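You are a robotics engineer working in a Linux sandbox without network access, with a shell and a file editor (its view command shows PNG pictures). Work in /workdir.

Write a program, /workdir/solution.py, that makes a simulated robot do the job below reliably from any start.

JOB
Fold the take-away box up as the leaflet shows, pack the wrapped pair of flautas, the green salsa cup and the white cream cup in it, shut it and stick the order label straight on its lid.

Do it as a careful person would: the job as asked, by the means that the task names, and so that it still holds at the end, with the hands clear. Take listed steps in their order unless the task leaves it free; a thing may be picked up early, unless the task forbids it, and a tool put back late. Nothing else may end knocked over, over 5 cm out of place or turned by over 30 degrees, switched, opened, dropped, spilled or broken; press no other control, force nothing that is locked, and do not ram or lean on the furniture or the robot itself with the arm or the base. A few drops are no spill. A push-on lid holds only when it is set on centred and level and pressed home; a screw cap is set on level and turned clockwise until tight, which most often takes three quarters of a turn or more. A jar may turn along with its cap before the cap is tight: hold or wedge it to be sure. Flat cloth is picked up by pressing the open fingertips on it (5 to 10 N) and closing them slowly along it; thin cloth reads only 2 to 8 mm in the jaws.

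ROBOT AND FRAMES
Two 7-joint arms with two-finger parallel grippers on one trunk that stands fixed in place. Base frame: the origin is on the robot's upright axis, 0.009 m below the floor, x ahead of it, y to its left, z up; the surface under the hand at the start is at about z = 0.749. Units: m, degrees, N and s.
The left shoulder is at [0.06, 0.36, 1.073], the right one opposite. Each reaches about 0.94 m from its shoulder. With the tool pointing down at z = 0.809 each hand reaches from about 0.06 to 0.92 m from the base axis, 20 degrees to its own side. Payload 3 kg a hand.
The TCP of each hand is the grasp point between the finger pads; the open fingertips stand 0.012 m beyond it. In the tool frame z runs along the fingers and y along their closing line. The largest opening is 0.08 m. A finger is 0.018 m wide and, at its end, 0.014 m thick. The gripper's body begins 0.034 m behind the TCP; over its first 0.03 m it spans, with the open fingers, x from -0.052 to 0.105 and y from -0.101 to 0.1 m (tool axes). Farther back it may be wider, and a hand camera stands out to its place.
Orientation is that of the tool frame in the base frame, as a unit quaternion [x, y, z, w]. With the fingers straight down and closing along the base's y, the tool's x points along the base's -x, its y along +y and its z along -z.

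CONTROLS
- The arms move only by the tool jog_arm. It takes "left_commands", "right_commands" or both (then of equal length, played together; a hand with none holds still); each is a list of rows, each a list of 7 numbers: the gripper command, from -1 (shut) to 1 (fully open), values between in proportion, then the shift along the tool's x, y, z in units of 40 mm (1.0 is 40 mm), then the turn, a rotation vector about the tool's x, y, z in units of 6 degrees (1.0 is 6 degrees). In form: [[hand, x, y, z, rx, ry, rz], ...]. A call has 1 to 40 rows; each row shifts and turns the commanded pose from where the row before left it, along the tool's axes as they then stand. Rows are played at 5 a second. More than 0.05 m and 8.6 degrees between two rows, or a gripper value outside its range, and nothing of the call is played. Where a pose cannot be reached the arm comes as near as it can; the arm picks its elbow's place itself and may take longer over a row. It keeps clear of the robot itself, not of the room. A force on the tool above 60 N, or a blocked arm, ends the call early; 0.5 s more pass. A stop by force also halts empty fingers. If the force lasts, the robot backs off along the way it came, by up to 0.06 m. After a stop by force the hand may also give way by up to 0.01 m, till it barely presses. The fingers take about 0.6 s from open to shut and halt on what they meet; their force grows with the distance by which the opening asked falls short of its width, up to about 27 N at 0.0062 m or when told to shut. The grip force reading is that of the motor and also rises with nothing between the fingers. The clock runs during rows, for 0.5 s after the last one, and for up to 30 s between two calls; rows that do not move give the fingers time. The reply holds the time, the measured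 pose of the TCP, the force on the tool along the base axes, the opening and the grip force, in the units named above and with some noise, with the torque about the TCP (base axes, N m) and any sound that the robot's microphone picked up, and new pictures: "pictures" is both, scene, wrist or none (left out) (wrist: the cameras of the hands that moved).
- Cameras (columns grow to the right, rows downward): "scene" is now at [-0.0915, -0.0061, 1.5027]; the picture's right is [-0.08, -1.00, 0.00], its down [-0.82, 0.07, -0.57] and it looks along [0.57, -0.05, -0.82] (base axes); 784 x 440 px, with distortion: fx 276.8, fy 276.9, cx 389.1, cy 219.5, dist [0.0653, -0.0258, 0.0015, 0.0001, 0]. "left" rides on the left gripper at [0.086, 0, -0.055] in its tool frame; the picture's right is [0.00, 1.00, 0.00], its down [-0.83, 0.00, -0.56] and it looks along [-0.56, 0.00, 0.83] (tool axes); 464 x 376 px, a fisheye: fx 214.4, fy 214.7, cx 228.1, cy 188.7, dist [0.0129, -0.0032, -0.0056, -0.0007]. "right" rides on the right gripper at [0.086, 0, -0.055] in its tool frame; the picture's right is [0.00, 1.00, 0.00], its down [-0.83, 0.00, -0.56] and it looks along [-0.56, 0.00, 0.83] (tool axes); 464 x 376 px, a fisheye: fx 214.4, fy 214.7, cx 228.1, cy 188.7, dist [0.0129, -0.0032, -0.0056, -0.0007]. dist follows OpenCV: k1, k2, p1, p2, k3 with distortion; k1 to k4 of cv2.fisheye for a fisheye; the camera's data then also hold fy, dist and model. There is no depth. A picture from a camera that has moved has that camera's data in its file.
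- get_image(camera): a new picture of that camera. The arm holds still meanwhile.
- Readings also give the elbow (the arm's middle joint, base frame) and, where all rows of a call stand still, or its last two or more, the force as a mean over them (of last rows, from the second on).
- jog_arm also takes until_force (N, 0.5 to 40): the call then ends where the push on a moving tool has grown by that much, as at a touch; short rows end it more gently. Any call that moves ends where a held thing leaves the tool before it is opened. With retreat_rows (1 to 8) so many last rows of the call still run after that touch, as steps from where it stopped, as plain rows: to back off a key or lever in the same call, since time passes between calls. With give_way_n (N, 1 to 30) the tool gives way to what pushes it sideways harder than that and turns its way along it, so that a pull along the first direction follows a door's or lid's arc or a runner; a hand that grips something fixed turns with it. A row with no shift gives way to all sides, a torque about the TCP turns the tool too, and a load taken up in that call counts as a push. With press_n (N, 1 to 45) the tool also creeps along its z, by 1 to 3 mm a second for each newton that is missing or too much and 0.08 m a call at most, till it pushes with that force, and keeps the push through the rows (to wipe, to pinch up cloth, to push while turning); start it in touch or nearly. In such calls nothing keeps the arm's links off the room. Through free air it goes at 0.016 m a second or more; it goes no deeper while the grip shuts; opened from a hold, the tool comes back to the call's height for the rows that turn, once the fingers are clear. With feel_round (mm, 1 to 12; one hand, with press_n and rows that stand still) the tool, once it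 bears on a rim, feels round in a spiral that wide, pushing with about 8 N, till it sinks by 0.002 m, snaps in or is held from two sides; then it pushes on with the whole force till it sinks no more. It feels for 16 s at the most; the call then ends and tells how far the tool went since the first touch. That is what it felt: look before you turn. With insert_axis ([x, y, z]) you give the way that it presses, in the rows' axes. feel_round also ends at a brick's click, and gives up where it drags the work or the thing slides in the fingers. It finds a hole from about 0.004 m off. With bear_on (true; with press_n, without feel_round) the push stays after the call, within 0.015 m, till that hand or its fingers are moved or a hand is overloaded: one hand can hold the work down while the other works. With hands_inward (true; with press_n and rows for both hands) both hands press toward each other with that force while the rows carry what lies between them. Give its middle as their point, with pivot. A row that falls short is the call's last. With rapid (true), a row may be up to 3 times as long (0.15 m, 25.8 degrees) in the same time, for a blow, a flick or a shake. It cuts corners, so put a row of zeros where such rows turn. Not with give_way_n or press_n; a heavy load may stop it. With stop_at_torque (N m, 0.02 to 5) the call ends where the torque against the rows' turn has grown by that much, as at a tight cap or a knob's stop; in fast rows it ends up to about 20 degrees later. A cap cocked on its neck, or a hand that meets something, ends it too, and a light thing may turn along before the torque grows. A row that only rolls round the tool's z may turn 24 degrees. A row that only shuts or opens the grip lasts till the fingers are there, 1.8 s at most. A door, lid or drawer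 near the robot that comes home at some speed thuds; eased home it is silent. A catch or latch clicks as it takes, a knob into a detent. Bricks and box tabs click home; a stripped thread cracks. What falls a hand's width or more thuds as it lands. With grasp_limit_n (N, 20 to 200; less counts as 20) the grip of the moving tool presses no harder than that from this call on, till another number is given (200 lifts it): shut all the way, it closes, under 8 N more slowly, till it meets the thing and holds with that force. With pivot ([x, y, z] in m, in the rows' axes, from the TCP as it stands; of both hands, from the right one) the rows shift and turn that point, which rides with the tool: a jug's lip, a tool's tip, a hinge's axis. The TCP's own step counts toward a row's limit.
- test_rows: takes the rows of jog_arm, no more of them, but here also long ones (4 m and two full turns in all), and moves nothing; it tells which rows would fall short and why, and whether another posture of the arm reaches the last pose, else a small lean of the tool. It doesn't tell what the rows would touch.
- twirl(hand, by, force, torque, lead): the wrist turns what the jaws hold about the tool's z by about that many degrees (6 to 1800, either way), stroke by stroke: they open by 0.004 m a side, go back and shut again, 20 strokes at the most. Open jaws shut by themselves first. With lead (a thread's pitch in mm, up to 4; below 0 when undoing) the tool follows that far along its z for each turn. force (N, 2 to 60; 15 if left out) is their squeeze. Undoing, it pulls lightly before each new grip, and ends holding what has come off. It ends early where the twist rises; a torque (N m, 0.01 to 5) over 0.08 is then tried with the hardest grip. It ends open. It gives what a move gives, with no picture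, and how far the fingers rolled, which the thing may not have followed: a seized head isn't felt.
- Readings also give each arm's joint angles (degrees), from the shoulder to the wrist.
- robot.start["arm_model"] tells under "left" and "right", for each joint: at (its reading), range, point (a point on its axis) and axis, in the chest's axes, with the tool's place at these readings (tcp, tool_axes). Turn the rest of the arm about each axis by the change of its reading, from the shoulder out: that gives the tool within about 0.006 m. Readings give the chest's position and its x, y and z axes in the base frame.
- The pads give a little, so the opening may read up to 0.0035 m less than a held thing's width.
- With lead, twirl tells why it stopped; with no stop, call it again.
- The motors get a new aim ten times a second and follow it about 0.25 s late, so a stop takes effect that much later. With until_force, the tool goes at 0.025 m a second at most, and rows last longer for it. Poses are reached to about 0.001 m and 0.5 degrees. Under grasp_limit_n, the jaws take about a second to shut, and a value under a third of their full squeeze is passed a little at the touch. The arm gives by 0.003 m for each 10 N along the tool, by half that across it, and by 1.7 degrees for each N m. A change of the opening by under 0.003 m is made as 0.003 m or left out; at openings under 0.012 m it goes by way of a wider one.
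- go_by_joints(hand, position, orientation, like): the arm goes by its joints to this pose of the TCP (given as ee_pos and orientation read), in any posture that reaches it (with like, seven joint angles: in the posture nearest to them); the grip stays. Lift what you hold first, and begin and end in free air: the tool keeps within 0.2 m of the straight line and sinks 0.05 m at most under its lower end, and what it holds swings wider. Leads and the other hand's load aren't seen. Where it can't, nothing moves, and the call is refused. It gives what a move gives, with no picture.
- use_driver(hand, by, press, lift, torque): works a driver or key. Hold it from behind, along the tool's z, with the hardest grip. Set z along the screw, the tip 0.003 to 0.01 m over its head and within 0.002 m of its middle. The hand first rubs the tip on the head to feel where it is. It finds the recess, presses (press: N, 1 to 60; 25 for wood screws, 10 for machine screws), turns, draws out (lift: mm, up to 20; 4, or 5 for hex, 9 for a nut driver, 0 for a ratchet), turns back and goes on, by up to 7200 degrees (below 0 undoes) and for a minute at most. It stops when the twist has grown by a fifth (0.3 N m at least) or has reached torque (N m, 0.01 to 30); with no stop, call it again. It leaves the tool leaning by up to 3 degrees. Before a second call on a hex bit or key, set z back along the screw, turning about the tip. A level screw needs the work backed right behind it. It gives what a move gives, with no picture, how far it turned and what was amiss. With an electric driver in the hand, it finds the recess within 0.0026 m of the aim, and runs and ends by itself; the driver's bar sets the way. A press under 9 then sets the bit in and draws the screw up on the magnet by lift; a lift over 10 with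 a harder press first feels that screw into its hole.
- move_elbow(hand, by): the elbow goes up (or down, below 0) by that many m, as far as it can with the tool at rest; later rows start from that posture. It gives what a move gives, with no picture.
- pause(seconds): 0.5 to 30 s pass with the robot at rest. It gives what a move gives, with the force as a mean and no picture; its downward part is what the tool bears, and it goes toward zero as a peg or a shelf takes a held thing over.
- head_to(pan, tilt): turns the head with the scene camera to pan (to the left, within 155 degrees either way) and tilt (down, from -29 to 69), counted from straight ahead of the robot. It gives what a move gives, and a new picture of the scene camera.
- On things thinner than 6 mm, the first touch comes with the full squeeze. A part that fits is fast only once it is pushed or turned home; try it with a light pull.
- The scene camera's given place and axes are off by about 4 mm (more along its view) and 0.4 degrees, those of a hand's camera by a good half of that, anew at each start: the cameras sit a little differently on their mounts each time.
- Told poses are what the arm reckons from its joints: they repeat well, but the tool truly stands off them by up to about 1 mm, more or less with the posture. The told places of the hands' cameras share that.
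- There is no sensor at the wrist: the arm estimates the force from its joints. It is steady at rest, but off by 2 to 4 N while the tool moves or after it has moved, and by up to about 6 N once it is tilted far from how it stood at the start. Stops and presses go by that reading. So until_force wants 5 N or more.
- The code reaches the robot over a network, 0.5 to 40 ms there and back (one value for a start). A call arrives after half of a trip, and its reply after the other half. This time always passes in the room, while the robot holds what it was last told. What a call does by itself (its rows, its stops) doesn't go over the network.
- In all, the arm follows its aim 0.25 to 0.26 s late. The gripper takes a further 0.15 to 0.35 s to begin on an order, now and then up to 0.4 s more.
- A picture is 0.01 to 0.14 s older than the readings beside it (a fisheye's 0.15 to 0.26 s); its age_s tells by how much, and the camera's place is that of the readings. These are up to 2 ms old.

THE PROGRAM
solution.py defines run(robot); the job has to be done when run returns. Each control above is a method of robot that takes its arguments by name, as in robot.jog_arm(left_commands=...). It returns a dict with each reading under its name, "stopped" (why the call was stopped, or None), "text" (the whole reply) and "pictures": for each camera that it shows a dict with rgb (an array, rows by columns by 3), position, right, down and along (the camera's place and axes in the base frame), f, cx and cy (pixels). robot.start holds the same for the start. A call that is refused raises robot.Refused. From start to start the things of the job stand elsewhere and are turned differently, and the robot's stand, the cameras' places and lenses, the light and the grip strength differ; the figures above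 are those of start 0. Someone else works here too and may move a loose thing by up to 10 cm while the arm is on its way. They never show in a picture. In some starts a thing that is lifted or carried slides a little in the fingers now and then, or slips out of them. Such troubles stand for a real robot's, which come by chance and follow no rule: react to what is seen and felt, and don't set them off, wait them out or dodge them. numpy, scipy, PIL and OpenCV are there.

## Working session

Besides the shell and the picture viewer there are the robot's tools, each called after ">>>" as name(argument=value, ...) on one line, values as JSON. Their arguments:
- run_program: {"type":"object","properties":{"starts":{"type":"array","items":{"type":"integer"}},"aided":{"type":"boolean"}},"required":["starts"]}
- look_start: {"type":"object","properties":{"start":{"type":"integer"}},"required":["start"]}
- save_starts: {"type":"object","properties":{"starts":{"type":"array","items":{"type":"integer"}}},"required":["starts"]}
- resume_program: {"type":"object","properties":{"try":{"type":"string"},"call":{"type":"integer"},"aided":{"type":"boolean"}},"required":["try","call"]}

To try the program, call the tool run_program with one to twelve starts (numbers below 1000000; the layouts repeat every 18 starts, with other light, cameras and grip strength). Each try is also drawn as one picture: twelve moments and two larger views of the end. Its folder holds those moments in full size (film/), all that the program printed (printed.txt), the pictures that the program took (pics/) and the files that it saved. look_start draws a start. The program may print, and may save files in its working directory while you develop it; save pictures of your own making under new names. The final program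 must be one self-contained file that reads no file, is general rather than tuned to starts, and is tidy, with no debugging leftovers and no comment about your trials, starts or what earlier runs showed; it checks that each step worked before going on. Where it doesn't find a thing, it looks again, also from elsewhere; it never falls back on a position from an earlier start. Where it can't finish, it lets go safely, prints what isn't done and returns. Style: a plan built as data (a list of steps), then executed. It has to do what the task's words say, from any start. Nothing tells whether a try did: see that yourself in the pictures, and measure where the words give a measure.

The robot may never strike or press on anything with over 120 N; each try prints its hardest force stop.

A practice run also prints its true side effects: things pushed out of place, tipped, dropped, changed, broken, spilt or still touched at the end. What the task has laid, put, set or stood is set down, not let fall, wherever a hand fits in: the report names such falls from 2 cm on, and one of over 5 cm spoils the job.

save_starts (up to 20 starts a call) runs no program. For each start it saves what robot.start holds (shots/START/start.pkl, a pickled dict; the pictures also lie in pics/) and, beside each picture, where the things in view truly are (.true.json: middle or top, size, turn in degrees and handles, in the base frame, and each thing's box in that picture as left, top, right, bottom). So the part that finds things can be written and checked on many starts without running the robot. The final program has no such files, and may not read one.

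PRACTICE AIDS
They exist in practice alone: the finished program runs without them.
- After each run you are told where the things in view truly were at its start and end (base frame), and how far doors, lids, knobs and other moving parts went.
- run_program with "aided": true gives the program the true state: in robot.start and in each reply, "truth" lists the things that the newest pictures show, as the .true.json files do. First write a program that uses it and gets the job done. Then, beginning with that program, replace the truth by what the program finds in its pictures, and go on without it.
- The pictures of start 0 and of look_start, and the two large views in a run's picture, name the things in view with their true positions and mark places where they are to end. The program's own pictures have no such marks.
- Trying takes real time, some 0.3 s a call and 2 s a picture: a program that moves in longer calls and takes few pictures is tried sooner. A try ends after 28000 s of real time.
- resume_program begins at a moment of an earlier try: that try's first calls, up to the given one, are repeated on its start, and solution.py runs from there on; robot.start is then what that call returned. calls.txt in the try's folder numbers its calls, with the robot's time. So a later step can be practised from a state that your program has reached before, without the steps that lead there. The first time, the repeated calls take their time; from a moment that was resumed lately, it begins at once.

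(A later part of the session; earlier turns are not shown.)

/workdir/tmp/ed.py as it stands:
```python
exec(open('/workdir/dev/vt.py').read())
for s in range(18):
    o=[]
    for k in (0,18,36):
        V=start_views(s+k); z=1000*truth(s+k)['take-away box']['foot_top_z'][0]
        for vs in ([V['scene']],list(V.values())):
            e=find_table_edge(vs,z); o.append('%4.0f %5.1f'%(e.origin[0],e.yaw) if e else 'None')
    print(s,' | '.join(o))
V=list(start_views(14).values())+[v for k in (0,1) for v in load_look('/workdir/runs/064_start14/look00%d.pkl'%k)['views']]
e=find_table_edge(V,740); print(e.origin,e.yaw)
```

```bash
cd /workdir && sed -n 280,302p src/g_job.py; cat src/f_aims.py src/c_box.py; cat dev/tail2.py dev/ed.py
```

```text
        hand(at_side_wall(-18, -93, 50, 45, 46, -10, 40), astride_side(-93, 50, 45), astride_side(-93, 50, 28),
             astride_side(-93, 49, 12), astride_side(-93, 46, 2), speed=40)

    def stand_second_side(self):
        hand, other, grip = self.hand(LEFT), self.hand(RIGHT), self.here(RIGHT)
        hand(astride_side(-150, 110, 55), astride_side(-228, 125, 35), speed=150)
        hand(astride_side(-228, 64, 35), astride_side(-160, 58, 45), speed=80)
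        hand(astride_side(-130, 50, 45), astride_side(-100, 50, 45), astride_side(-100, 37, 38), speed=40)
        other(grip.but(opening=36), wait=3)
        other(Aim((-20, -100, 75), rx(15), 36), ASIDE, speed=100)
        hand(astride_side(-100, 38, 20), speed=30)

    def lock_side(self, side, v):
        """Folds the inner wall down against the outer one and presses its tabs into the floor."""
        def pads(lean, width, z=28):
            return astride_side(v + 18 * sin(lean), z, lean, width)

        hand, clicks = self.hand(side), self.arms.clicks
        hand(astride_side(v, 36, 3, 42), pads(0, 29, 25), speed=25, ease=True)
        for _ in range(3):
            # The tabs catch on the floor; the hand's turn back toward upright lifts them over it.
            hand(pads(-4, 28, 27), pads(-8, 27), pads(-8, 17), speed=15, ease=True, wait=1)
            hand(pads(-8, 13).but(opening=8), wait=3)


# ---------------------------------------------------------------- places for the hands
# They lie in the box frame and are written for the right hand; the left one takes them mirrored.

ASIDE = Aim((-20, -205, 170), rx(25), 80)
ON_BACK_WALL = Aim((95, -38, CARD), ry(38), 80, (-9, 0, 0))
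LID_TOP = 65.5

# How far the work reaches out to a side at the height of the board or the feeder: v against u.
FLAP_SWEEP = ((-100, -80, 75, 130), (170, 252, 252, 170))
FLAT_FLAP = ((-72, -62, 62, 72), (160, 238, 238, 160))
WALL_WORK = ((-195, -25, 115, 175), (215, 320, 320, 210))
WING_WORK = ((-70, -50, 105, 125), (210, 330, 330, 210))
OVER_BOARD = ((-120, -30, 105, 140), (220, 275, 275, 220))
PACKING = ((-150, -80, 200, 260), (110, 200, 200, 110))
SHUT_BOX = ((-80, -70, 200, 210), (100, 118, 118, 100))
LABEL_WORK = ((-130, -95, 5, 40), (210, 415, 415, 210))
WALL_GRIP = ((-110, -90, 30, 50), (110, 235, 235, 110))


def in_corner(end, z, slack=0.0):
    """The shut fingers in the blank's corner between the side flap and its back (1) or front (-1) ear."""
    return Aim((end * (75 + slack), -151 - slack, z), rx(-12) @ rz(90), 0, (-9, 0, 0))


def in_gap(z, slack=0.0):
    """The shut fingers in the blank's gap between the back ear and the wing."""
    return Aim((133.5 + 0.4 * slack, -130.5 - 1.1 * slack, z), rz(90))


def under_front_edge(rise, lean, inward=0, radius=184.5):
    """The near finger at the edge of the flat front wall, as it rises about the back crease."""
    return Aim((HALF_DEPTH - radius * cos(rise), -75, 1.3 + radius * sin(rise)),
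               ry(-lean) @ rx(-inward) @ rz(90), 80, (0, 40, -10))


def round_front_wall(tilt, slope, opening=0, v=-75, out=-10):
    """The jaws round the front wall, with the floor tilted about the back crease and the wall at that slope."""
    return Aim((HALF_DEPTH - 123 * cos(tilt) - 40 * cos(slope), v, 1.3 + 123 * sin(tilt) + 40 * sin(slope)),
               ry(slope - 90) @ rx(out) @ rz(90), opening, (0, 0, -6))


def round_side_wall(opening, u=-40, z=32, pitch=-6):
    return Aim((u, -95, z), ry(pitch), opening)


def at_ear(u, v, z, lean, opening=0, turn=0, across=0):
    """The lower edge of the fingertips, reaching in from the side."""
    return Aim((u, v, z), rz(turn) @ rx(lean) @ rz(-90), opening, (9, across, 0))


def at_side_wall(u, v, z, lean, opening=46, turn=0, roll=0):
    """The near finger's tip on the outside of the side wall."""
    return Aim((u, v, z), rz(turn) @ ry(-roll) @ rx(lean) @ rz(-90), opening, (9, -opening / 2, 0))


def astride_side(v, z, lean, opening=46, u=-9):
    """The outer finger's pad, with the jaws across the side wall."""
    return Aim((u, v, z), rx(lean), opening, (0, -opening / 2, 0))


def round_side_flap(rise, bend, opening=8, depth=35):
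    """The jaws loosely round the inner wall, with the outer wall risen and the flap bent by these angles."""
    slope = rise + bend
    return astride_side(-HALF_WIDTH - WALL * cos(rise) - depth * cos(slope) - 1.3 * sin(slope),
                        1.3 + WALL * sin(rise) + depth * sin(slope) - 1.3 * cos(slope), 96 - slope, opening, -5)


def at_wing(u, v, z=106):
    return Aim((u, v, z), rx(68) @ rz(90))


def lid_point(lid, short=0.0, tuck=0.0, along=0.0, off=1.3):
    """A point so far off the card: on the lid, short of its front crease, or along the tuck flap."""
    def way(angle):
        return np.array([-sin(angle), 0, cos(angle)])

    return (62, 0, 64.3) + (119.5 - short) * way(lid) + along * way(lid + tuck) + off * way(lid + tuck - 90)


def round_tuck(lid, tuck, opening=0):
    return Aim(lid_point(lid, 0, tuck, 38, 0), ry(-lid - tuck) @ rx(12) @ rz(90), opening)


def behind_lid(lid):
    return Aim(lid_point(lid) + (0, -20, -14), ry(5), 60, (9, 0, 0))


def on_lid(lid, short, lean, opening):
    """The far finger on the outside of the lid."""
    return Aim(lid_point(lid, short) + (0, -10, 0), ry(lean) @ rz(90), opening, (0, -opening / 2, 0))


def on_tuck(lid, tuck, along, opening, heel=0.0):
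    """The near finger on the outside of the tuck flap."""
    return Aim(lid_point(lid, 0, tuck, along) + (0, -10, 0), ry(10) @ rz(90), opening, (0, opening / 2 + heel, 0))


def astride_lid_crease(lid, tuck, short, along=45):
    """One finger on the lid and one on the tuck flap, so that they set both angles."""
    span = lid_point(lid, 0, tuck, along) - lid_point(lid, short)
    return on_lid(lid, short, np.degrees(np.arctan2(span[2], -span[0])), np.linalg.norm(span))


def upright(u, v, z, opening, yaw=0):
    return Aim((u, v, z), rz(yaw), opening)


def looking_at(side, place, z):
    """In the base frame: the open hand over a place, or beyond it where that is too near the shoulder."""
    x, y = place[:2] - SHOULDER[side]
    return upright(*SHOULDER[side] + (max(x + 10, np.sqrt(max(350 ** 2 - y ** 2, 0))), y), z, 80)


def round_about(place, step=110):
    """A place, and four others around it."""
    return [np.add(place, (x * step, y * step, 0)) for x, y in ((0, 0), (1, 0), (0, 1), (-1, 0), (0, -1))]


def round_label(place, dip=0, roll=0, opening=0):
    """The jaws above and below the label's near right corner, coming from the right."""
    return Aim(place, ry(roll) @ rx(90 - dip), opening)


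BESIDE_LID = Aim((70, -150, 215), rx(20) @ rz(90), 80)
# For the side being folded: the other hand's grip, and the edge and angle by which it tilts the box.
HOLDS = {RIGHT: (round_front_wall(0, 90, v=-80, out=27).but((0, 0, 1)), 230, 12),
         LEFT: (round_side_wall(0, -32, 27, 0), 99.6, 15)}

# ---------------------------------------------------------------- the box's cut

CARD = 2.6
HALF_DEPTH, HALF_WIDTH, WALL = 61.5, 98.3, 63.0


def cut_pattern():
    """The panels of the flat blank: name -> (parent, point on the crease, crease axis, outline)."""
    def both_sides(half):
        return half + [(u, -v) for u, v in reversed(half)]

    def both_ends(half):
        return half + [(-u, v) for u, v in reversed(half)]

    panels = {
        'floor': (None, None, None, both_sides([(-61.5, 98.3), (61.5, 98.3)])),
        'front': ('floor', (-61.5, 0), (0, 1), both_sides([(-114.5, 3), (-118, 8), (-124.5, 10), (-124.5, 95), (-61.5, 95)])),
        'back': ('floor', (61.5, 0), (0, -1), both_sides([(61.5, 95), (124.5, 95)])),
        'lid': ('back', (124.5, 0), (0, -1), both_sides([(124.5, 87), (244, 87)])),
        'tuck': ('lid', (244, 0), (0, -1), both_sides([(244, 81), (284, 81), (294, 76), (300, 65)])),
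    }
    ear = [(63.5, 95), (63.5, 150), (105, 150), (119, 127), (121, 95)]
    wing = [(127.5, 87), (131, 100), (137, 110), (147, 120), (160, 130), (177, 140), (218, 140), (237, 87)]
    for side, name in NAME.items():
        for panel, parent, crease, outline in (
                ('front ear', 'front', 95, [(-u, v) for u, v in ear]),
                ('back ear', 'back', 95, ear),
                ('wing', 'lid', 87, wing),
                ('outer', 'floor', 98.3, both_ends([(61.5, 98.3), (61.5, 161.3)])),
                ('top', name + ' outer', 161.3, both_ends([(58, 161.3), (58, 168)])),
                ('inner', name + ' top', 168, both_ends([(58, 168), (55.5, 227.5)]))):
            panels[f'{name} {panel}'] = (parent, (0, side * crease), (side, 0), [(u, side * v) for u, v in outline])
    return panels


PANELS = cut_pattern()


def folded(angles, skin=0.0):
    """The panels' outlines in the box frame, so far off the card's middle, with the creases bent by these angles."""
    placed, outlines = {}, []
    for name, (parent, crease, axis, outline) in PANELS.items():
        turn, shift = np.eye(3), np.array([0, 0, CARD / 2])
        if parent:
            bend = ry(axis[1] * angles.get(name, 0)) if axis[1] else rx(axis[0] * angles.get(name, 0))
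            turn, shift = placed[parent]
            turn, shift = turn @ bend, shift + turn @ (np.eye(3) - bend) @ (*crease, 0)
        placed[name] = turn, shift
        outlines.append(np.array(outline, float) @ turn[:, :2].T + shift + skin * turn[:, 2])
    return outlines



# ---- dev only
import pickle, base64, copy, traceback
np.set_printoptions(precision=1, suppress=True, linewidth=200)
LOG = open('log.txt', 'w')
CUR = [0, '']
def log(*a): print(*a, file=LOG, flush=True)
def short(n): return ''.join(w[0] for w in n.split()[2:]).upper()
TRUE_NAME = {FLAUTAS: 'wrapped pair of flautas', SALSA: 'green salsa cup', CREAM: 'white cream cup'}
CREASE = {'front': 'FW', 'back': 'BW', 'lid': 'L', 'tuck': 'TF', **{f'{s} {p}': s[0].upper() + c for s in ('left', 'right') for p, c in
          (('front ear', 'FE'), ('back ear', 'BE'), ('wing', 'LW'), ('outer', 'OW'), ('top', 'WT'), ('inner', 'IW'))}}
class Spy:
    def __init__(s, r): s.r = r; s.n = 0; s.T = {}; s.all = {t['name']: t for t in r.start.get('truth', [])}; s.start = r.start; s.Refused = r.Refused; s.fake = type(r).__name__ == 'Fake'
    def __getattr__(s, k):
        def f(**kw):
            s.n += 1; o = getattr(s.r, k)(**kw)
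            if k == 'get_image': s.T.update({t['name']: t for t in o.get('truth', [])}); s.all.update(s.T)
            return o
        return f
def fmt(a): return '[' + ' '.join('%.0f' % x for x in a) + ']'
def true_box(T, near):
    b = T.get('take-away box'); ang = {short(t['name']): t['now'] for t in T.values() if 'now' in t}
    F = None
    if b and b['tilt'] < 5: F = Frame(*1000 * np.array(b['centre'][:2]), near.origin[2], near.yaw + wrap(b['yaw'] + 90 - near.yaw, 180))
    for n, off in (('front wall', (-61.5, 0)), ('back wall', (61.5, 0)), ('right outer wall', (0, -98.3)), ('left outer wall', (0, 98.3))):
        t = T.get('take-away box ' + n)
        if t and not F and not b:
            yaw = near.yaw + wrap(np.degrees(np.arctan2(t['axis'][1], t['axis'][0])) - near.yaw, 90)
            F = Frame(*(1000 * np.array(t['pivot'][:2]) - rz(yaw)[:2, :2] @ off), near.origin[2], yaw)
    l = T.get('take-away box lid')
    if F and l and 'BW' not in ang:
        d = F.from_base(1000 * np.array(l['pivot'])); ang['BW'] = np.degrees(np.arctan2(d[2] - 1.3, d[0] - 61.5))
    for n in ('left', 'right'):
        e = T.get('take-away box %s back ear' % n)
        if F and e and 'BW' not in ang:
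            d = F.from_base(1000 * np.array(e['centre'])); ang['BW'] = np.degrees(np.arctan2(d[2] - 1.3, d[0] - 61.5) - np.arctan2(27.5 * sin(e['now']), 30.7))
    return F, ang
def state_line(T, F):
    if F is None: return ''
    G, ang = true_box(T, F); b = T.get('take-away box'); o = []
    if b: o.append('box%s y%.0f t%s' % (fmt(F.from_base(1000 * np.array(b['centre']))), wrap(b['yaw'] + 90 - F.yaw, 180), b['tilt']))
    elif G: o.append('box~%s y%.0f' % (fmt(F.from_base(G.origin)[:2]), G.yaw - F.yaw))
    o += sorted('%s=%.0f' % kv for kv in ang.items() if abs(kv[1]) > 1.5 and (abs(kv[1] - 90) > 1.5 or kv[0] in ('BW', 'L')))
    for h in 'LR':
        if h + 'WT' in ang and h + 'IW' in ang and 'lock' in CUR[1] and (h == 'L') == ('left' in CUR[1]):
            a = np.cumsum([ang.get(h + 'OW', 90), ang[h + 'WT'], ang[h + 'IW']]); o.append('tab[%.1f %.1f]' % (98.3 + cos(a) @ (63, 6.7, 62.5), 1.3 + sin(a) @ (63, 6.7, 62.5)))
    for k, n in (*TRUE_NAME.items(), ('label', 'order label')):
        t = T.get(n)
        if t and (np.abs(F.from_base(1000 * np.array(t['centre']))[1]) < 120 or t['tilt'] > 3): o.append('%s%s y%.0f t%s' % (k[:5], fmt(F.from_base(1000 * np.array(t['centre']))), wrap(t['yaw'] + 90 - F.yaw, 180), t['tilt']))
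    return ' '.join(o)
def run(robot):
    spy = Spy(robot); job = Job(spy); A, E = job.arms, job.eyes; cur = CUR; looks = []
    if spy.fake: globals()['need'] = lambda *a: None
    move0, look0, box0, food0, label0, fitl0, gauge0 = A.move, E.look, E.find_box, E.find_food, E.find_label, E.fit_label, E.gauge
    def move(paths, frame=BASE, **kw):
        try: return move0(paths, frame, **kw)
        finally:
            known = ('stops so far', 't:', 'left_', 'right_', 'chest', 'head', 'left joints', 'right joints')
            ex = ' | '.join(l[:200] for l in A.reading['text'].split('\n') if l and not l.startswith(known))
            ex = re.sub(r'the force on the tool changed by as much.*', 'TOUCH', ex); o = []
            for h, p in paths.items():
                a = frame.aim(p[-1]); m = A.measured(h); d = frame.from_base(m.at(a.point)) - p[-1].place; f = A.force(h) @ rz(frame.yaw)
                o.append('%s%s%s w%.1f%s%s' % (NAME[h][0].upper(), fmt(p[-1].place), ' d' + fmt(d) if np.abs(d).max() > 1.6 else '', A.width(h), ' g%.0f' % A.reading[NAME[h] + '_grasp_force'] if A.reading[NAME[h] + '_grasp_force'] > 2 and A.width(h) > 4 else '', ' F' + fmt(f) if np.abs(f).max() > 5 else ''))
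                print(h, list(m.place), Rotation.from_matrix(m.axes).as_quat().tolist(), list(A.reading[NAME[h] + '_joint angles']), file=open('joints.txt', 'a'))
            st = ''
            if cur[0] in VERBOSE and not spy.fake:
                spy.T = {}; spy.get_image(camera=NAME[h]); st = ':: ' + state_line(spy.T, E.box)
            log(' t%.0f' % A.reading['t'], ' '.join(o), ex, st)
    def look(*c):
        spy.T = {}
        if spy.fake: return []
        V = look0(*c); log('   look', len(looks), *c, state_line(spy.T, E.box))
        looks.append(1); hands = {n: vars(A.measured(h, A.width(h))) for h, n in NAME.items()}
        pickle.dump(dict(step=cur[:], pics={v.camera: v.lens for v in V}, hands=hands, T=spy.T, mounts=E.mounts, box=E.box and vars(E.box), creases=E.creases), open('look%03d.pkl' % (len(looks) - 1), 'wb'))
        return V
    def find_box(V, *loose, **kw):
        if spy.fake: E.creases.update({n: E.creases.get(n, 0) for n in loose}); return 0
        old = E.box; oldc = dict(E.creases); G, ang = true_box(spy.T, old)
        try: r = box0(V, *loose, **kw)
        except Trouble as e:
            log('   SIGHT FAILED', e); r = 0
            if 'box' not in TRUST: raise
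        log('   box', fmt([*E.box.origin[:2], E.box.yaw]), 'moved %.0f' % r, 'err %s' % np.r_[G.from_base(E.box.origin)[:2], E.box.yaw - G.yaw] if G else '', ' '.join('%s %.0f/%.0f' % (CREASE[n], E.creases.get(n, 0), ang.get(CREASE[n], np.nan)) for n in loose))
        if 'box' in TRUST:
            E.creases.update({n: ang.get(CREASE[n], oldc.get(n, 0)) for n in loose})
            if not G: E.box = old; r = 0
            elif G.gap(E.box) > 2: E.box = G; r = G.gap(old)
        return r
    def thing(n, z, dy=0):
        t = spy.all.get(n); return t and Frame(*1000 * np.array(t['centre'][:2]), z, t['yaw'] + dy)
    def find_food(V, name, middle, reach, *p):
        G = thing(TRUE_NAME[name], middle[2])
        if G and name != FLAUTAS: G.yaw = 0
        if spy.fake: return G if np.linalg.norm(G.origin - middle) < 200 else Frame(*middle, 90)
        F = food0(V, name, middle, reach, *p)
        log('   ' + name, F and fmt([*F.origin[:2], F.yaw]), 'err %s' % np.r_[(F.origin - G.origin)[:2], wrap(F.yaw - G.yaw, 180)] if F and G else '')
        return G if 'food' in TRUST and G else F
    def label_by(f, z):
        def g(V, *a):
            G = thing('order label', z(*a), 90)
            if spy.fake: return G if 'press' not in cur[1] else a[0]
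            F = f(V, *a); log('   label', F and fmt([*F.origin[:2], F.yaw]), 'err %s' % np.r_[(F.origin - G.origin)[:2], wrap(F.yaw - G.yaw, 180)] if F and G else '')
            return G if 'label' in TRUST and G else F
        return g
    def gauge(V, k):
        if not V: return
        gauge0(V, k); b = spy.all.get('take-away box')
        log('   gauge', np.r_[E.box.origin, E.box.yaw], 'err %s' % np.r_[E.box.origin - 1000 * np.array([*b['centre'][:2], b['foot_top_z'][0]]), wrap(E.box.yaw - b['yaw'] - 90, 180)] if b else '', E.mounts['left'], E.mounts['right'])
    board0 = E.find_board
    def find_board(V, middle, reach=160):
        t = spy.all.get('pink prep board'); G = t and thing('pink prep board', middle[2]).to_base(rectangle(*np.outer(t['size'][:2], (-500, 500)).ravel()))
        if spy.fake: return G
        F = board0(V, middle, reach); log('   board', F is not None and fmt(F.mean(0)), 'err %s' % np.linalg.norm(F[:, None] - G, axis=2).min(1) if t and F is not None else '')
        return G if t and 'food' in TRUST else F
    E.find_board = find_board
    cup0 = E.measure_cup
    def measure_cup(V, F):
        if spy.fake: return 55
        D = cup0(V, F); t = spy.all.get('green salsa cup'); log('   cup D %.1f' % D, t and 1000 * t['size'][0], len(V)); return D
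    E.measure_cup = measure_cup
    A.move, E.look, E.find_box, E.find_food, E.gauge = move, look, find_box, find_food, gauge
    E.find_label, E.fit_label = label_by(label0, lambda m, *r: m[2]), label_by(fitl0, lambda f, *a: f.origin[2])
    enc = lambda o: ('F', vars(o)) if isinstance(o, Frame) else ('A', vars(o)) if isinstance(o, Aim) else {k: enc(v) for k, v in o.items()} if isinstance(o, dict) else [enc(v) for v in o] if isinstance(o, tuple) else o
    def dec(o):
        if isinstance(o, tuple) and isinstance(o[0], str): x = object.__new__({'F': Frame, 'A': Aim}[o[0]]); vars(x).update(o[1]); return x
        return {k: dec(v) for k, v in o.items()} if isinstance(o, dict) else tuple(map(dec, o)) if isinstance(o, list) else o
    parts = lambda: [{k: enc(v) for k, v in vars(o).items() if not callable(v) and k not in ('robot', 'arms', 'eyes', 'reading', 'gauge_views')} for o in (job, A, E)]
    if STATE:
        spy.n, S = pickle.loads(base64.b64decode(STATE))
        for o, s in zip((job, A, E), S): vars(o).update(dec(s))
    for i, P in list(enumerate(PLAN))[FIRST:LAST + 1]:
        cur[:] = i, P.what; log('== %d %s @%d' % (i, P.what, spy.n)); pickle.dump((spy.n, parts()), open('state%02d.pkl' % i, 'wb'))
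        def action(*a):
            try: P.action(*a)
            except Exception as e:
                log('TROUBLE', e if isinstance(e, Trouble) else traceback.format_exc()); look('left', 'right'); raise
        try: ok = perform(job, P._replace(action=action))
        except Exception: ok = False
        if not ok: log('GAVE UP'); return
        if i == 0: log('   edge', job.edge.origin, job.edge.yaw)
    log('END', state_line(spy.all, E.box))
import re
def sub(f, a, b):
    p='/workdir/'+(f if '/' in f else 'src/'+f+'.py'); s=open(p).read(); assert s.count(a)==1, (f, s.count(a), a[:60]); open(p,'w').write(s.replace(a,b))
def meth(f, name, new):
    """replace a whole def (any indent)"""
    p='/workdir/src/'+f+'.py'; s=open(p).read()
    m=re.search(r'^( *)def %s\(.*\n(?:(?:\1 .*)?\n)*?(?=\n*(?:\Z|(?!\1 |\n)))'%name, s, re.M); assert m, name
    open(p,'w').write(s[:m.start()]+new.lstrip('\n')+s[m.end():])
```

```bash
cd /workdir && cat src/e_find.py; cat tmp/e82.py; cat tmp/e84.py; cat dev/build.py
```

```text
# ---------------------------------------------------------------- finding the things

BOARD, FOOD_HEIGHT, FLAUTAS_WIDTH, FEEDER_HEIGHT = 8.0, 25.0, 50.0, 75.0
FLAUTAS, SALSA, CREAM = 'flautas', 'salsa cup', 'cream cup'
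LABEL = rectangle(-57, 57, -38, 38)
FEEDER = rectangle(-34, 85, -60, 60)
FLAUTA_ENDS = [rectangle(-64, -32, -24, 24), rectangle(32, 64, -24, 24)]
PATTERNS = {
    'label': [('grey', [LABEL, FEEDER, FEEDER - (0, 0, FEEDER_HEIGHT)], 30, 0.5), ('light', [LABEL], 14, 1.0)],
    'board': [('pink', [rectangle(-86, 86, -101, 101)], 20, 1.0)],
    FLAUTAS: [('orange', FLAUTA_ENDS, 9, 0.6), ('checked', [rectangle(-25, 25, -25, 25, 8)], 14, 0.5)],
    SALSA: [('lime', [disc(27)], 9, 0.7), ('lime', [disc(17)], 0, -0.4), ('white', [disc(18)], 8, 0.3),
            ('pale', [disc(27)], 9, 0.3)],
    CREAM: [('white', [disc(27)], 9, 1.0), ('lime', [disc(27)], 0, -1.5)],
}
PACKED_PATTERNS = {
    FLAUTAS: PATTERNS[FLAUTAS],
    SALSA: [('dim white', [disc(18)], 6, 1.0)],
    CREAM: [('dim white', [disc(27)], 6, 1.0)],
}


def box_faces(frame, angles):
    return [frame.to_base(face) for skin in (-CARD / 2, CARD / 2) for face in folded(angles, skin)]


def find_table_edge(views, height):
    """A frame on the table's near edge, with x into the table: the straight step in colour that all views share."""
    grid = level_grid((345, -50, height), (165, 330), 3.0)
    steps, weights = 0, 0.5
    for view in views:
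        colours, known = view.plan(np.log(view.rgb + 30), grid)
        step, known = colours[4:] - colours[:-4], known[4:] * known[:-4]
        steps, weights = steps + known * np.minimum(np.linalg.norm(step, axis=2) + step[..., 0], 0.5), weights + known
    steps, across = np.float32(steps / weights), grid[0, :, 1] - grid[0, :, 1].mean()
    best = (None, 0.15)
    for yaw in np.arange(-15, 15.1, 0.5):
        rows = np.arange(len(steps))[:, None] - across * np.tan(np.radians(yaw)) / 3
        along = sample(steps, np.stack([np.indices(rows.shape)[1], rows], -1))
        scores = ndimage.uniform_filter1d(np.percentile(along, 25, axis=1), 3)
        if scores.max() > best[1]:
            best = Frame(*grid[scores.argmax() + 2].mean(0), yaw), scores.max()
    return best[0]


def rim(polygon):
    """Points all along a polygon's outline."""
    return np.vstack(np.linspace(polygon, np.roll(polygon, -1, 0), 40))


class Eyes:
    """Takes pictures and keeps what they told about the things."""

    def __init__(self, robot, arms):
        self.robot, self.arms = robot, arms
        self.mounts = {camera: np.zeros(6) for camera in ('scene', 'left', 'right')}
        self.box, self.creases = None, {}
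        self.label, self.board, self.food = None, None, {}

    def views_in(self, reply):
        hands = {name: self.arms.measured(side, self.arms.width(side)) for side, name in NAME.items()}
        return [View(camera, picture, self.mounts[camera], hands) for camera, picture in reply['pictures'].items()]

    def look(self, *cameras):
        self.arms.rest(0.5)
        return [view for camera in cameras for view in self.views_in(self.robot.get_image(camera=camera))]

    def find_blank(self, views):
        frame, score = scan(views, [('green', folded({}), 25, 1)], (500, 0, 745), (300, 450), range(-180, 180, 5), 5.0)
        if score > 0.6:
            self.box = frame
            self.gauge([view for view in views if view.camera != 'scene'], 15)
        return self.box

    def gauge(self, views, height_slack):
        """Fits the flat blank and the mounts of the hand cameras to views from several sides."""
        fit = Fit(views, lambda values: box_faces(Frame(*values), {}), [*self.box.origin, self.box.yaw],
                  [20, 20, height_slack, 6], 'green', adjust=('left', 'right'))
        if fit.share < 0.8:
            raise Trouble('the views of the flat box do not agree')
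        self.box = Frame(*fit.values)
        for camera, mount in fit.mounts.items():
            self.mounts[camera][:] = mount

    def find_box(self, views, *loose):
        """Measures the box's place and the angles of the named creases. Tells how far the place was off."""
        def shape(values):
            return box_faces(Frame(*values[:2], old.origin[2], values[2]), {**self.creases, **dict(zip(loose, values[3:]))})

        def fit_from(frame):
            return Fit(views, shape, [*frame.origin[:2], frame.yaw, *[self.creases.get(name, 0) for name in loose]],
                       [10, 10, 4] + [12] * len(loose), 'green')

        old = self.box
        fit = fit_from(old)
        if fit.share < 0.8:
            faces = folded(self.creases)
            lift = (0, 0, np.vstack(faces)[:, 2].mean())
            frame, _ = scan(views[:1], [('green', [face - lift for face in faces], 25, 1)], old.origin + lift, 130,
                            old.yaw + np.arange(-45, 46, 5), 4.0)
            fit = max(fit, fit_from(frame), key=lambda f: f.share)
        if fit.share < 0.5:
            raise Trouble('the box does not look as it should')
        self.box = Frame(*fit.values[:2], old.origin[2], fit.values[2])
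        self.creases.update(zip(loose, fit.values[3:]))
        return self.box.gap(old)

    def find_board(self, views, middle, reach=160):
        """The corners of the board that the food lies on."""
        def shape(values):
            x, y, yaw, length, width = values
            return [Frame(x, y, middle[2], yaw).to_base(rectangle(-length, length, -width, width, z)) for z in (0, -BOARD)]

        frame, score = scan(views, PATTERNS['board'], middle, reach, range(-90, 90, 6), 5.0)
        if score < 0.35:
            return None
        fit = Fit(views, shape, [*frame.origin[:2], frame.yaw, 86, 101], [15, 15, 6, 10, 10], 'pink', (24, 14, 8, 4))
        return shape(fit.values)[0]

    def find_food(self, views, name, middle, reach, patterns=PATTERNS):
        """The frame of a piece of food, with the origin under its middle, at the given middle's height."""
        lift = (0, 0, 0.6 * FOOD_HEIGHT if name == FLAUTAS else FOOD_HEIGHT)
        frame, score = scan(views, patterns[name], np.add(middle, lift), reach, range(-90, 90, 6) if name == FLAUTAS else (0,))
        if score < 0.33:
            return None
        frame, _ = scan(views, patterns[name], frame.origin, 8, frame.yaw + np.arange(-6, 7) if name == FLAUTAS else (0,), 1.0)
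        return Frame(*(frame.origin - lift), frame.yaw)

    def measure_cup(self, views, frame):
        """The diameter of a cup's lid."""
        fits = [Fit(views, lambda values: [disc(values[3])[::2] * 1.008 + values[:3]],
                    [*frame.to_base((0, 0, FOOD_HEIGHT - 1.5)), radius], [4, 4, 2, 4], reaches=(6, 4, 3))
                for radius in (31, 29, 27, 25)]
        return 2 * max(fits, key=lambda fit: fit.share - ramp(abs(fit.values[3] - 27.5), 4, 8)).values[3]

    def find_label(self, views, middle, reach=160):
        """The frame of the label on its feeder, with x toward its far end."""
        frame, score = scan(views, PATTERNS['label'], middle, reach, range(-72, 73, 4), 4.0)
        if score < 0.35:
            return None
        return frame if views[0].camera == 'scene' else self.fit_label(views, frame)

    def fit_label(self, views, frame):
        fit = Fit(views, lambda values: [Frame(*values[:2], frame.origin[2], values[2]).to_base(LABEL)],
                  [*frame.origin[:2], frame.yaw], [8, 8, 5], reaches=(10, 5, 3))
        return Frame(*fit.values[:2], frame.origin[2], fit.values[2]) if fit.share > 0.4 else None

def shut(self):
    hand, lid, tuck = self.hand(LEFT), self.eyes.creases['lid'], self.eyes.creases['tuck']
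    above = on_tuck(lid, tuck, 51, 62, 13.5).but((14, 0, 16))
    hand(above.but((0, 0, 30)))
    hand(above, on_tuck(lid + 3, 90, 51, 62, 13.5), on_tuck(lid + 8, 112, 51, 62, 13.5), speed=60)
    hand(on_tuck(-8, 114, 39, 55), astride_lid_crease(-3, 112, 24, 39), speed=40, ease=True, wait=2)
    hand(astride_lid_crease(-3, 112, 34), speed=40, ease=True)
    self.unclamp(RIGHT)
    for poses in (((12, 106, 48), (22, 106, 58), (34, 106, 70), (42, 106, 76)), ((48, 113, 76), (54, 118, 75)), ((60, 118, 74),), ((65, 118, 74),)):
        hand(*[astride_lid_crease(*pose) for pose in poses], speed=35, ease=True)
    hand(on_lid(70, 74, -4, 80), on_lid(74, 72, 14, 80), on_lid(79, 70, 24, 80), on_lid(85, 70, 24, 80),
         on_lid(91, 70, 24, 80), speed=25, wait=2)
    hand(on_lid(91, 70, 24, 80).but((0, 0, 40)), speed=40)
    hand(BESIDE_LID)
    self.eyes.creases.update({'lid': 90, 'tuck': 90, 'back': 90, 'left wing': 90, 'right wing': 90})
    self.see_box(NAME, 'lid')
def variants(self):
    hand = self.hand(LEFT); spy = self.robot
    def lid():
        spy.T = {}; spy.get_image(camera='right'); a = true_box(spy.T, self.eyes.box)[1]
        if 'L' not in a: spy.get_image(camera='left'); a = true_box(spy.T, self.eyes.box)[1]
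        return '%.1f/%.1f' % (a.get('L', np.nan), a.get('BW', np.nan))
    LEAN = rz(15) @ ry(10)
    for name, u, v, att, w, sp in (('up label', -35, 37, rz(0), 36, 20), ('up hinge', 47, 37, rz(0), 36, 20), ('lean mid', 5, -10, LEAN, 0, 40), ('lean front', -45, -20, LEAN, 0, 5)):
        def at(z): return Aim((u, v, z), att, w, (-9, 0, 0) if 'lean' in name else (0, 0, 0))
        hand(at(95), speed=120); hand(at(78), speed=80); hand(at(61 + u / 40), speed=20, wait=2); f = self.arms.force(LEFT); a = lid()
        hand(at(68), speed=sp); hand(at(95), speed=40); log('VAR', name, f, a, lid())
PLAN[31] = PLAN[31]._replace(action=shut)
PLAN[32] = step('variants', variants)

def curve(job):
    A,E,R=job.arms,job.eyes,job.robot
    for name in (SALSA,CREAM):
        V=job.hover_over(name,80); Dm=E.measure_cup(V,E.food[name])
        t=R.all[TRUE_NAME[name]]; D=1000*t['size'][1]; spot=Frame(*E.food[name].origin[:2],1000*t['foot_top_z'][0],job.grip_yaw(name))
        go=lambda z,w,x=0,y=0,**k: Arms.move(A,{LEFT:[upright(x,y,z,w)]},spot,**k)
        rd=lambda: '%.1f/%.0f%s'%(A.width(LEFT)-D,A.squeeze(LEFT),'CRACK' if 'crack' in A.reading['text'] else '')
        def lifted():
            R.get_image(camera='left'); c=R.all[TRUE_NAME[name]]; return '%s t%d'%(fmt(spot.from_base(1000*np.array(c['centre']))-(0,0,500*t['size'][2])),c['tilt'])
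        go(8,D+16,speed=60); go(-8,D+16,speed=10,until_force=6); z=spot.from_base(A.measured(LEFT).place)[2]
        log('CURVE',name,t['size'],'seen %.1f'%Dm,'touch %.1f'%z,A.force(LEFT),'food z %.1f'%(E.food[name].origin[2]-spot.origin[2]))
        for d in (-2.3,-2.8,-1.8,-3.3,-1.3,-3.8):
            go(z+1,D+8,wait=2); go(z+1,D+d,wait=4); o=rd(); go(z+8,D+d,speed=20); go(40,D+d,speed=100); o2=rd(); go(60,D+d,40,40,speed=150); go(40,D+d,speed=150); log('CURVE',d,o,o2,rd(),lifted()); go(10,D+d,speed=60); go(z+1,D+d,speed=20)
        go(z+1,76,wait=3); go(80,76)
PLAN=[PLAN[0],step('curve',curve)]
"""usage: build.py [last=N] [from=RUN:STEP] [verbose=a-b,c] [trust=box,food,label]"""
import sys,glob,base64,pickle
o=dict(a.split('=') for a in sys.argv[1:]); first=0; st=''
if 'from' in o:
    r,first=o['from'].split(':'); first=int(first); d=sorted(glob.glob('/workdir/runs/'+r+'*'))[0]; b=open(d+'/state%02d.pkl'%first,'rb').read(); st=base64.b64encode(b).decode(); print('resume',d.split('/')[-1],'call',pickle.loads(b)[0])
vb=[i for p in o.get('verbose','').split(',') if p for i in range(int(p.split('-')[0]),int(p.split('-')[-1])+1)]
src=''.join(open(f).read() for f in sorted(glob.glob('/workdir/src/*.py')))+open('/workdir/dev/tail2.py').read()
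src+='\nFIRST, LAST, VERBOSE, TRUST, STATE = %r\n'%((first,int(o.get('last',99)),vb,o.get('trust','box,food,label').split(','),st),)
open('/workdir/solution.py','w').write(src+(open(o['exp']).read() if 'exp' in o else ''))
```

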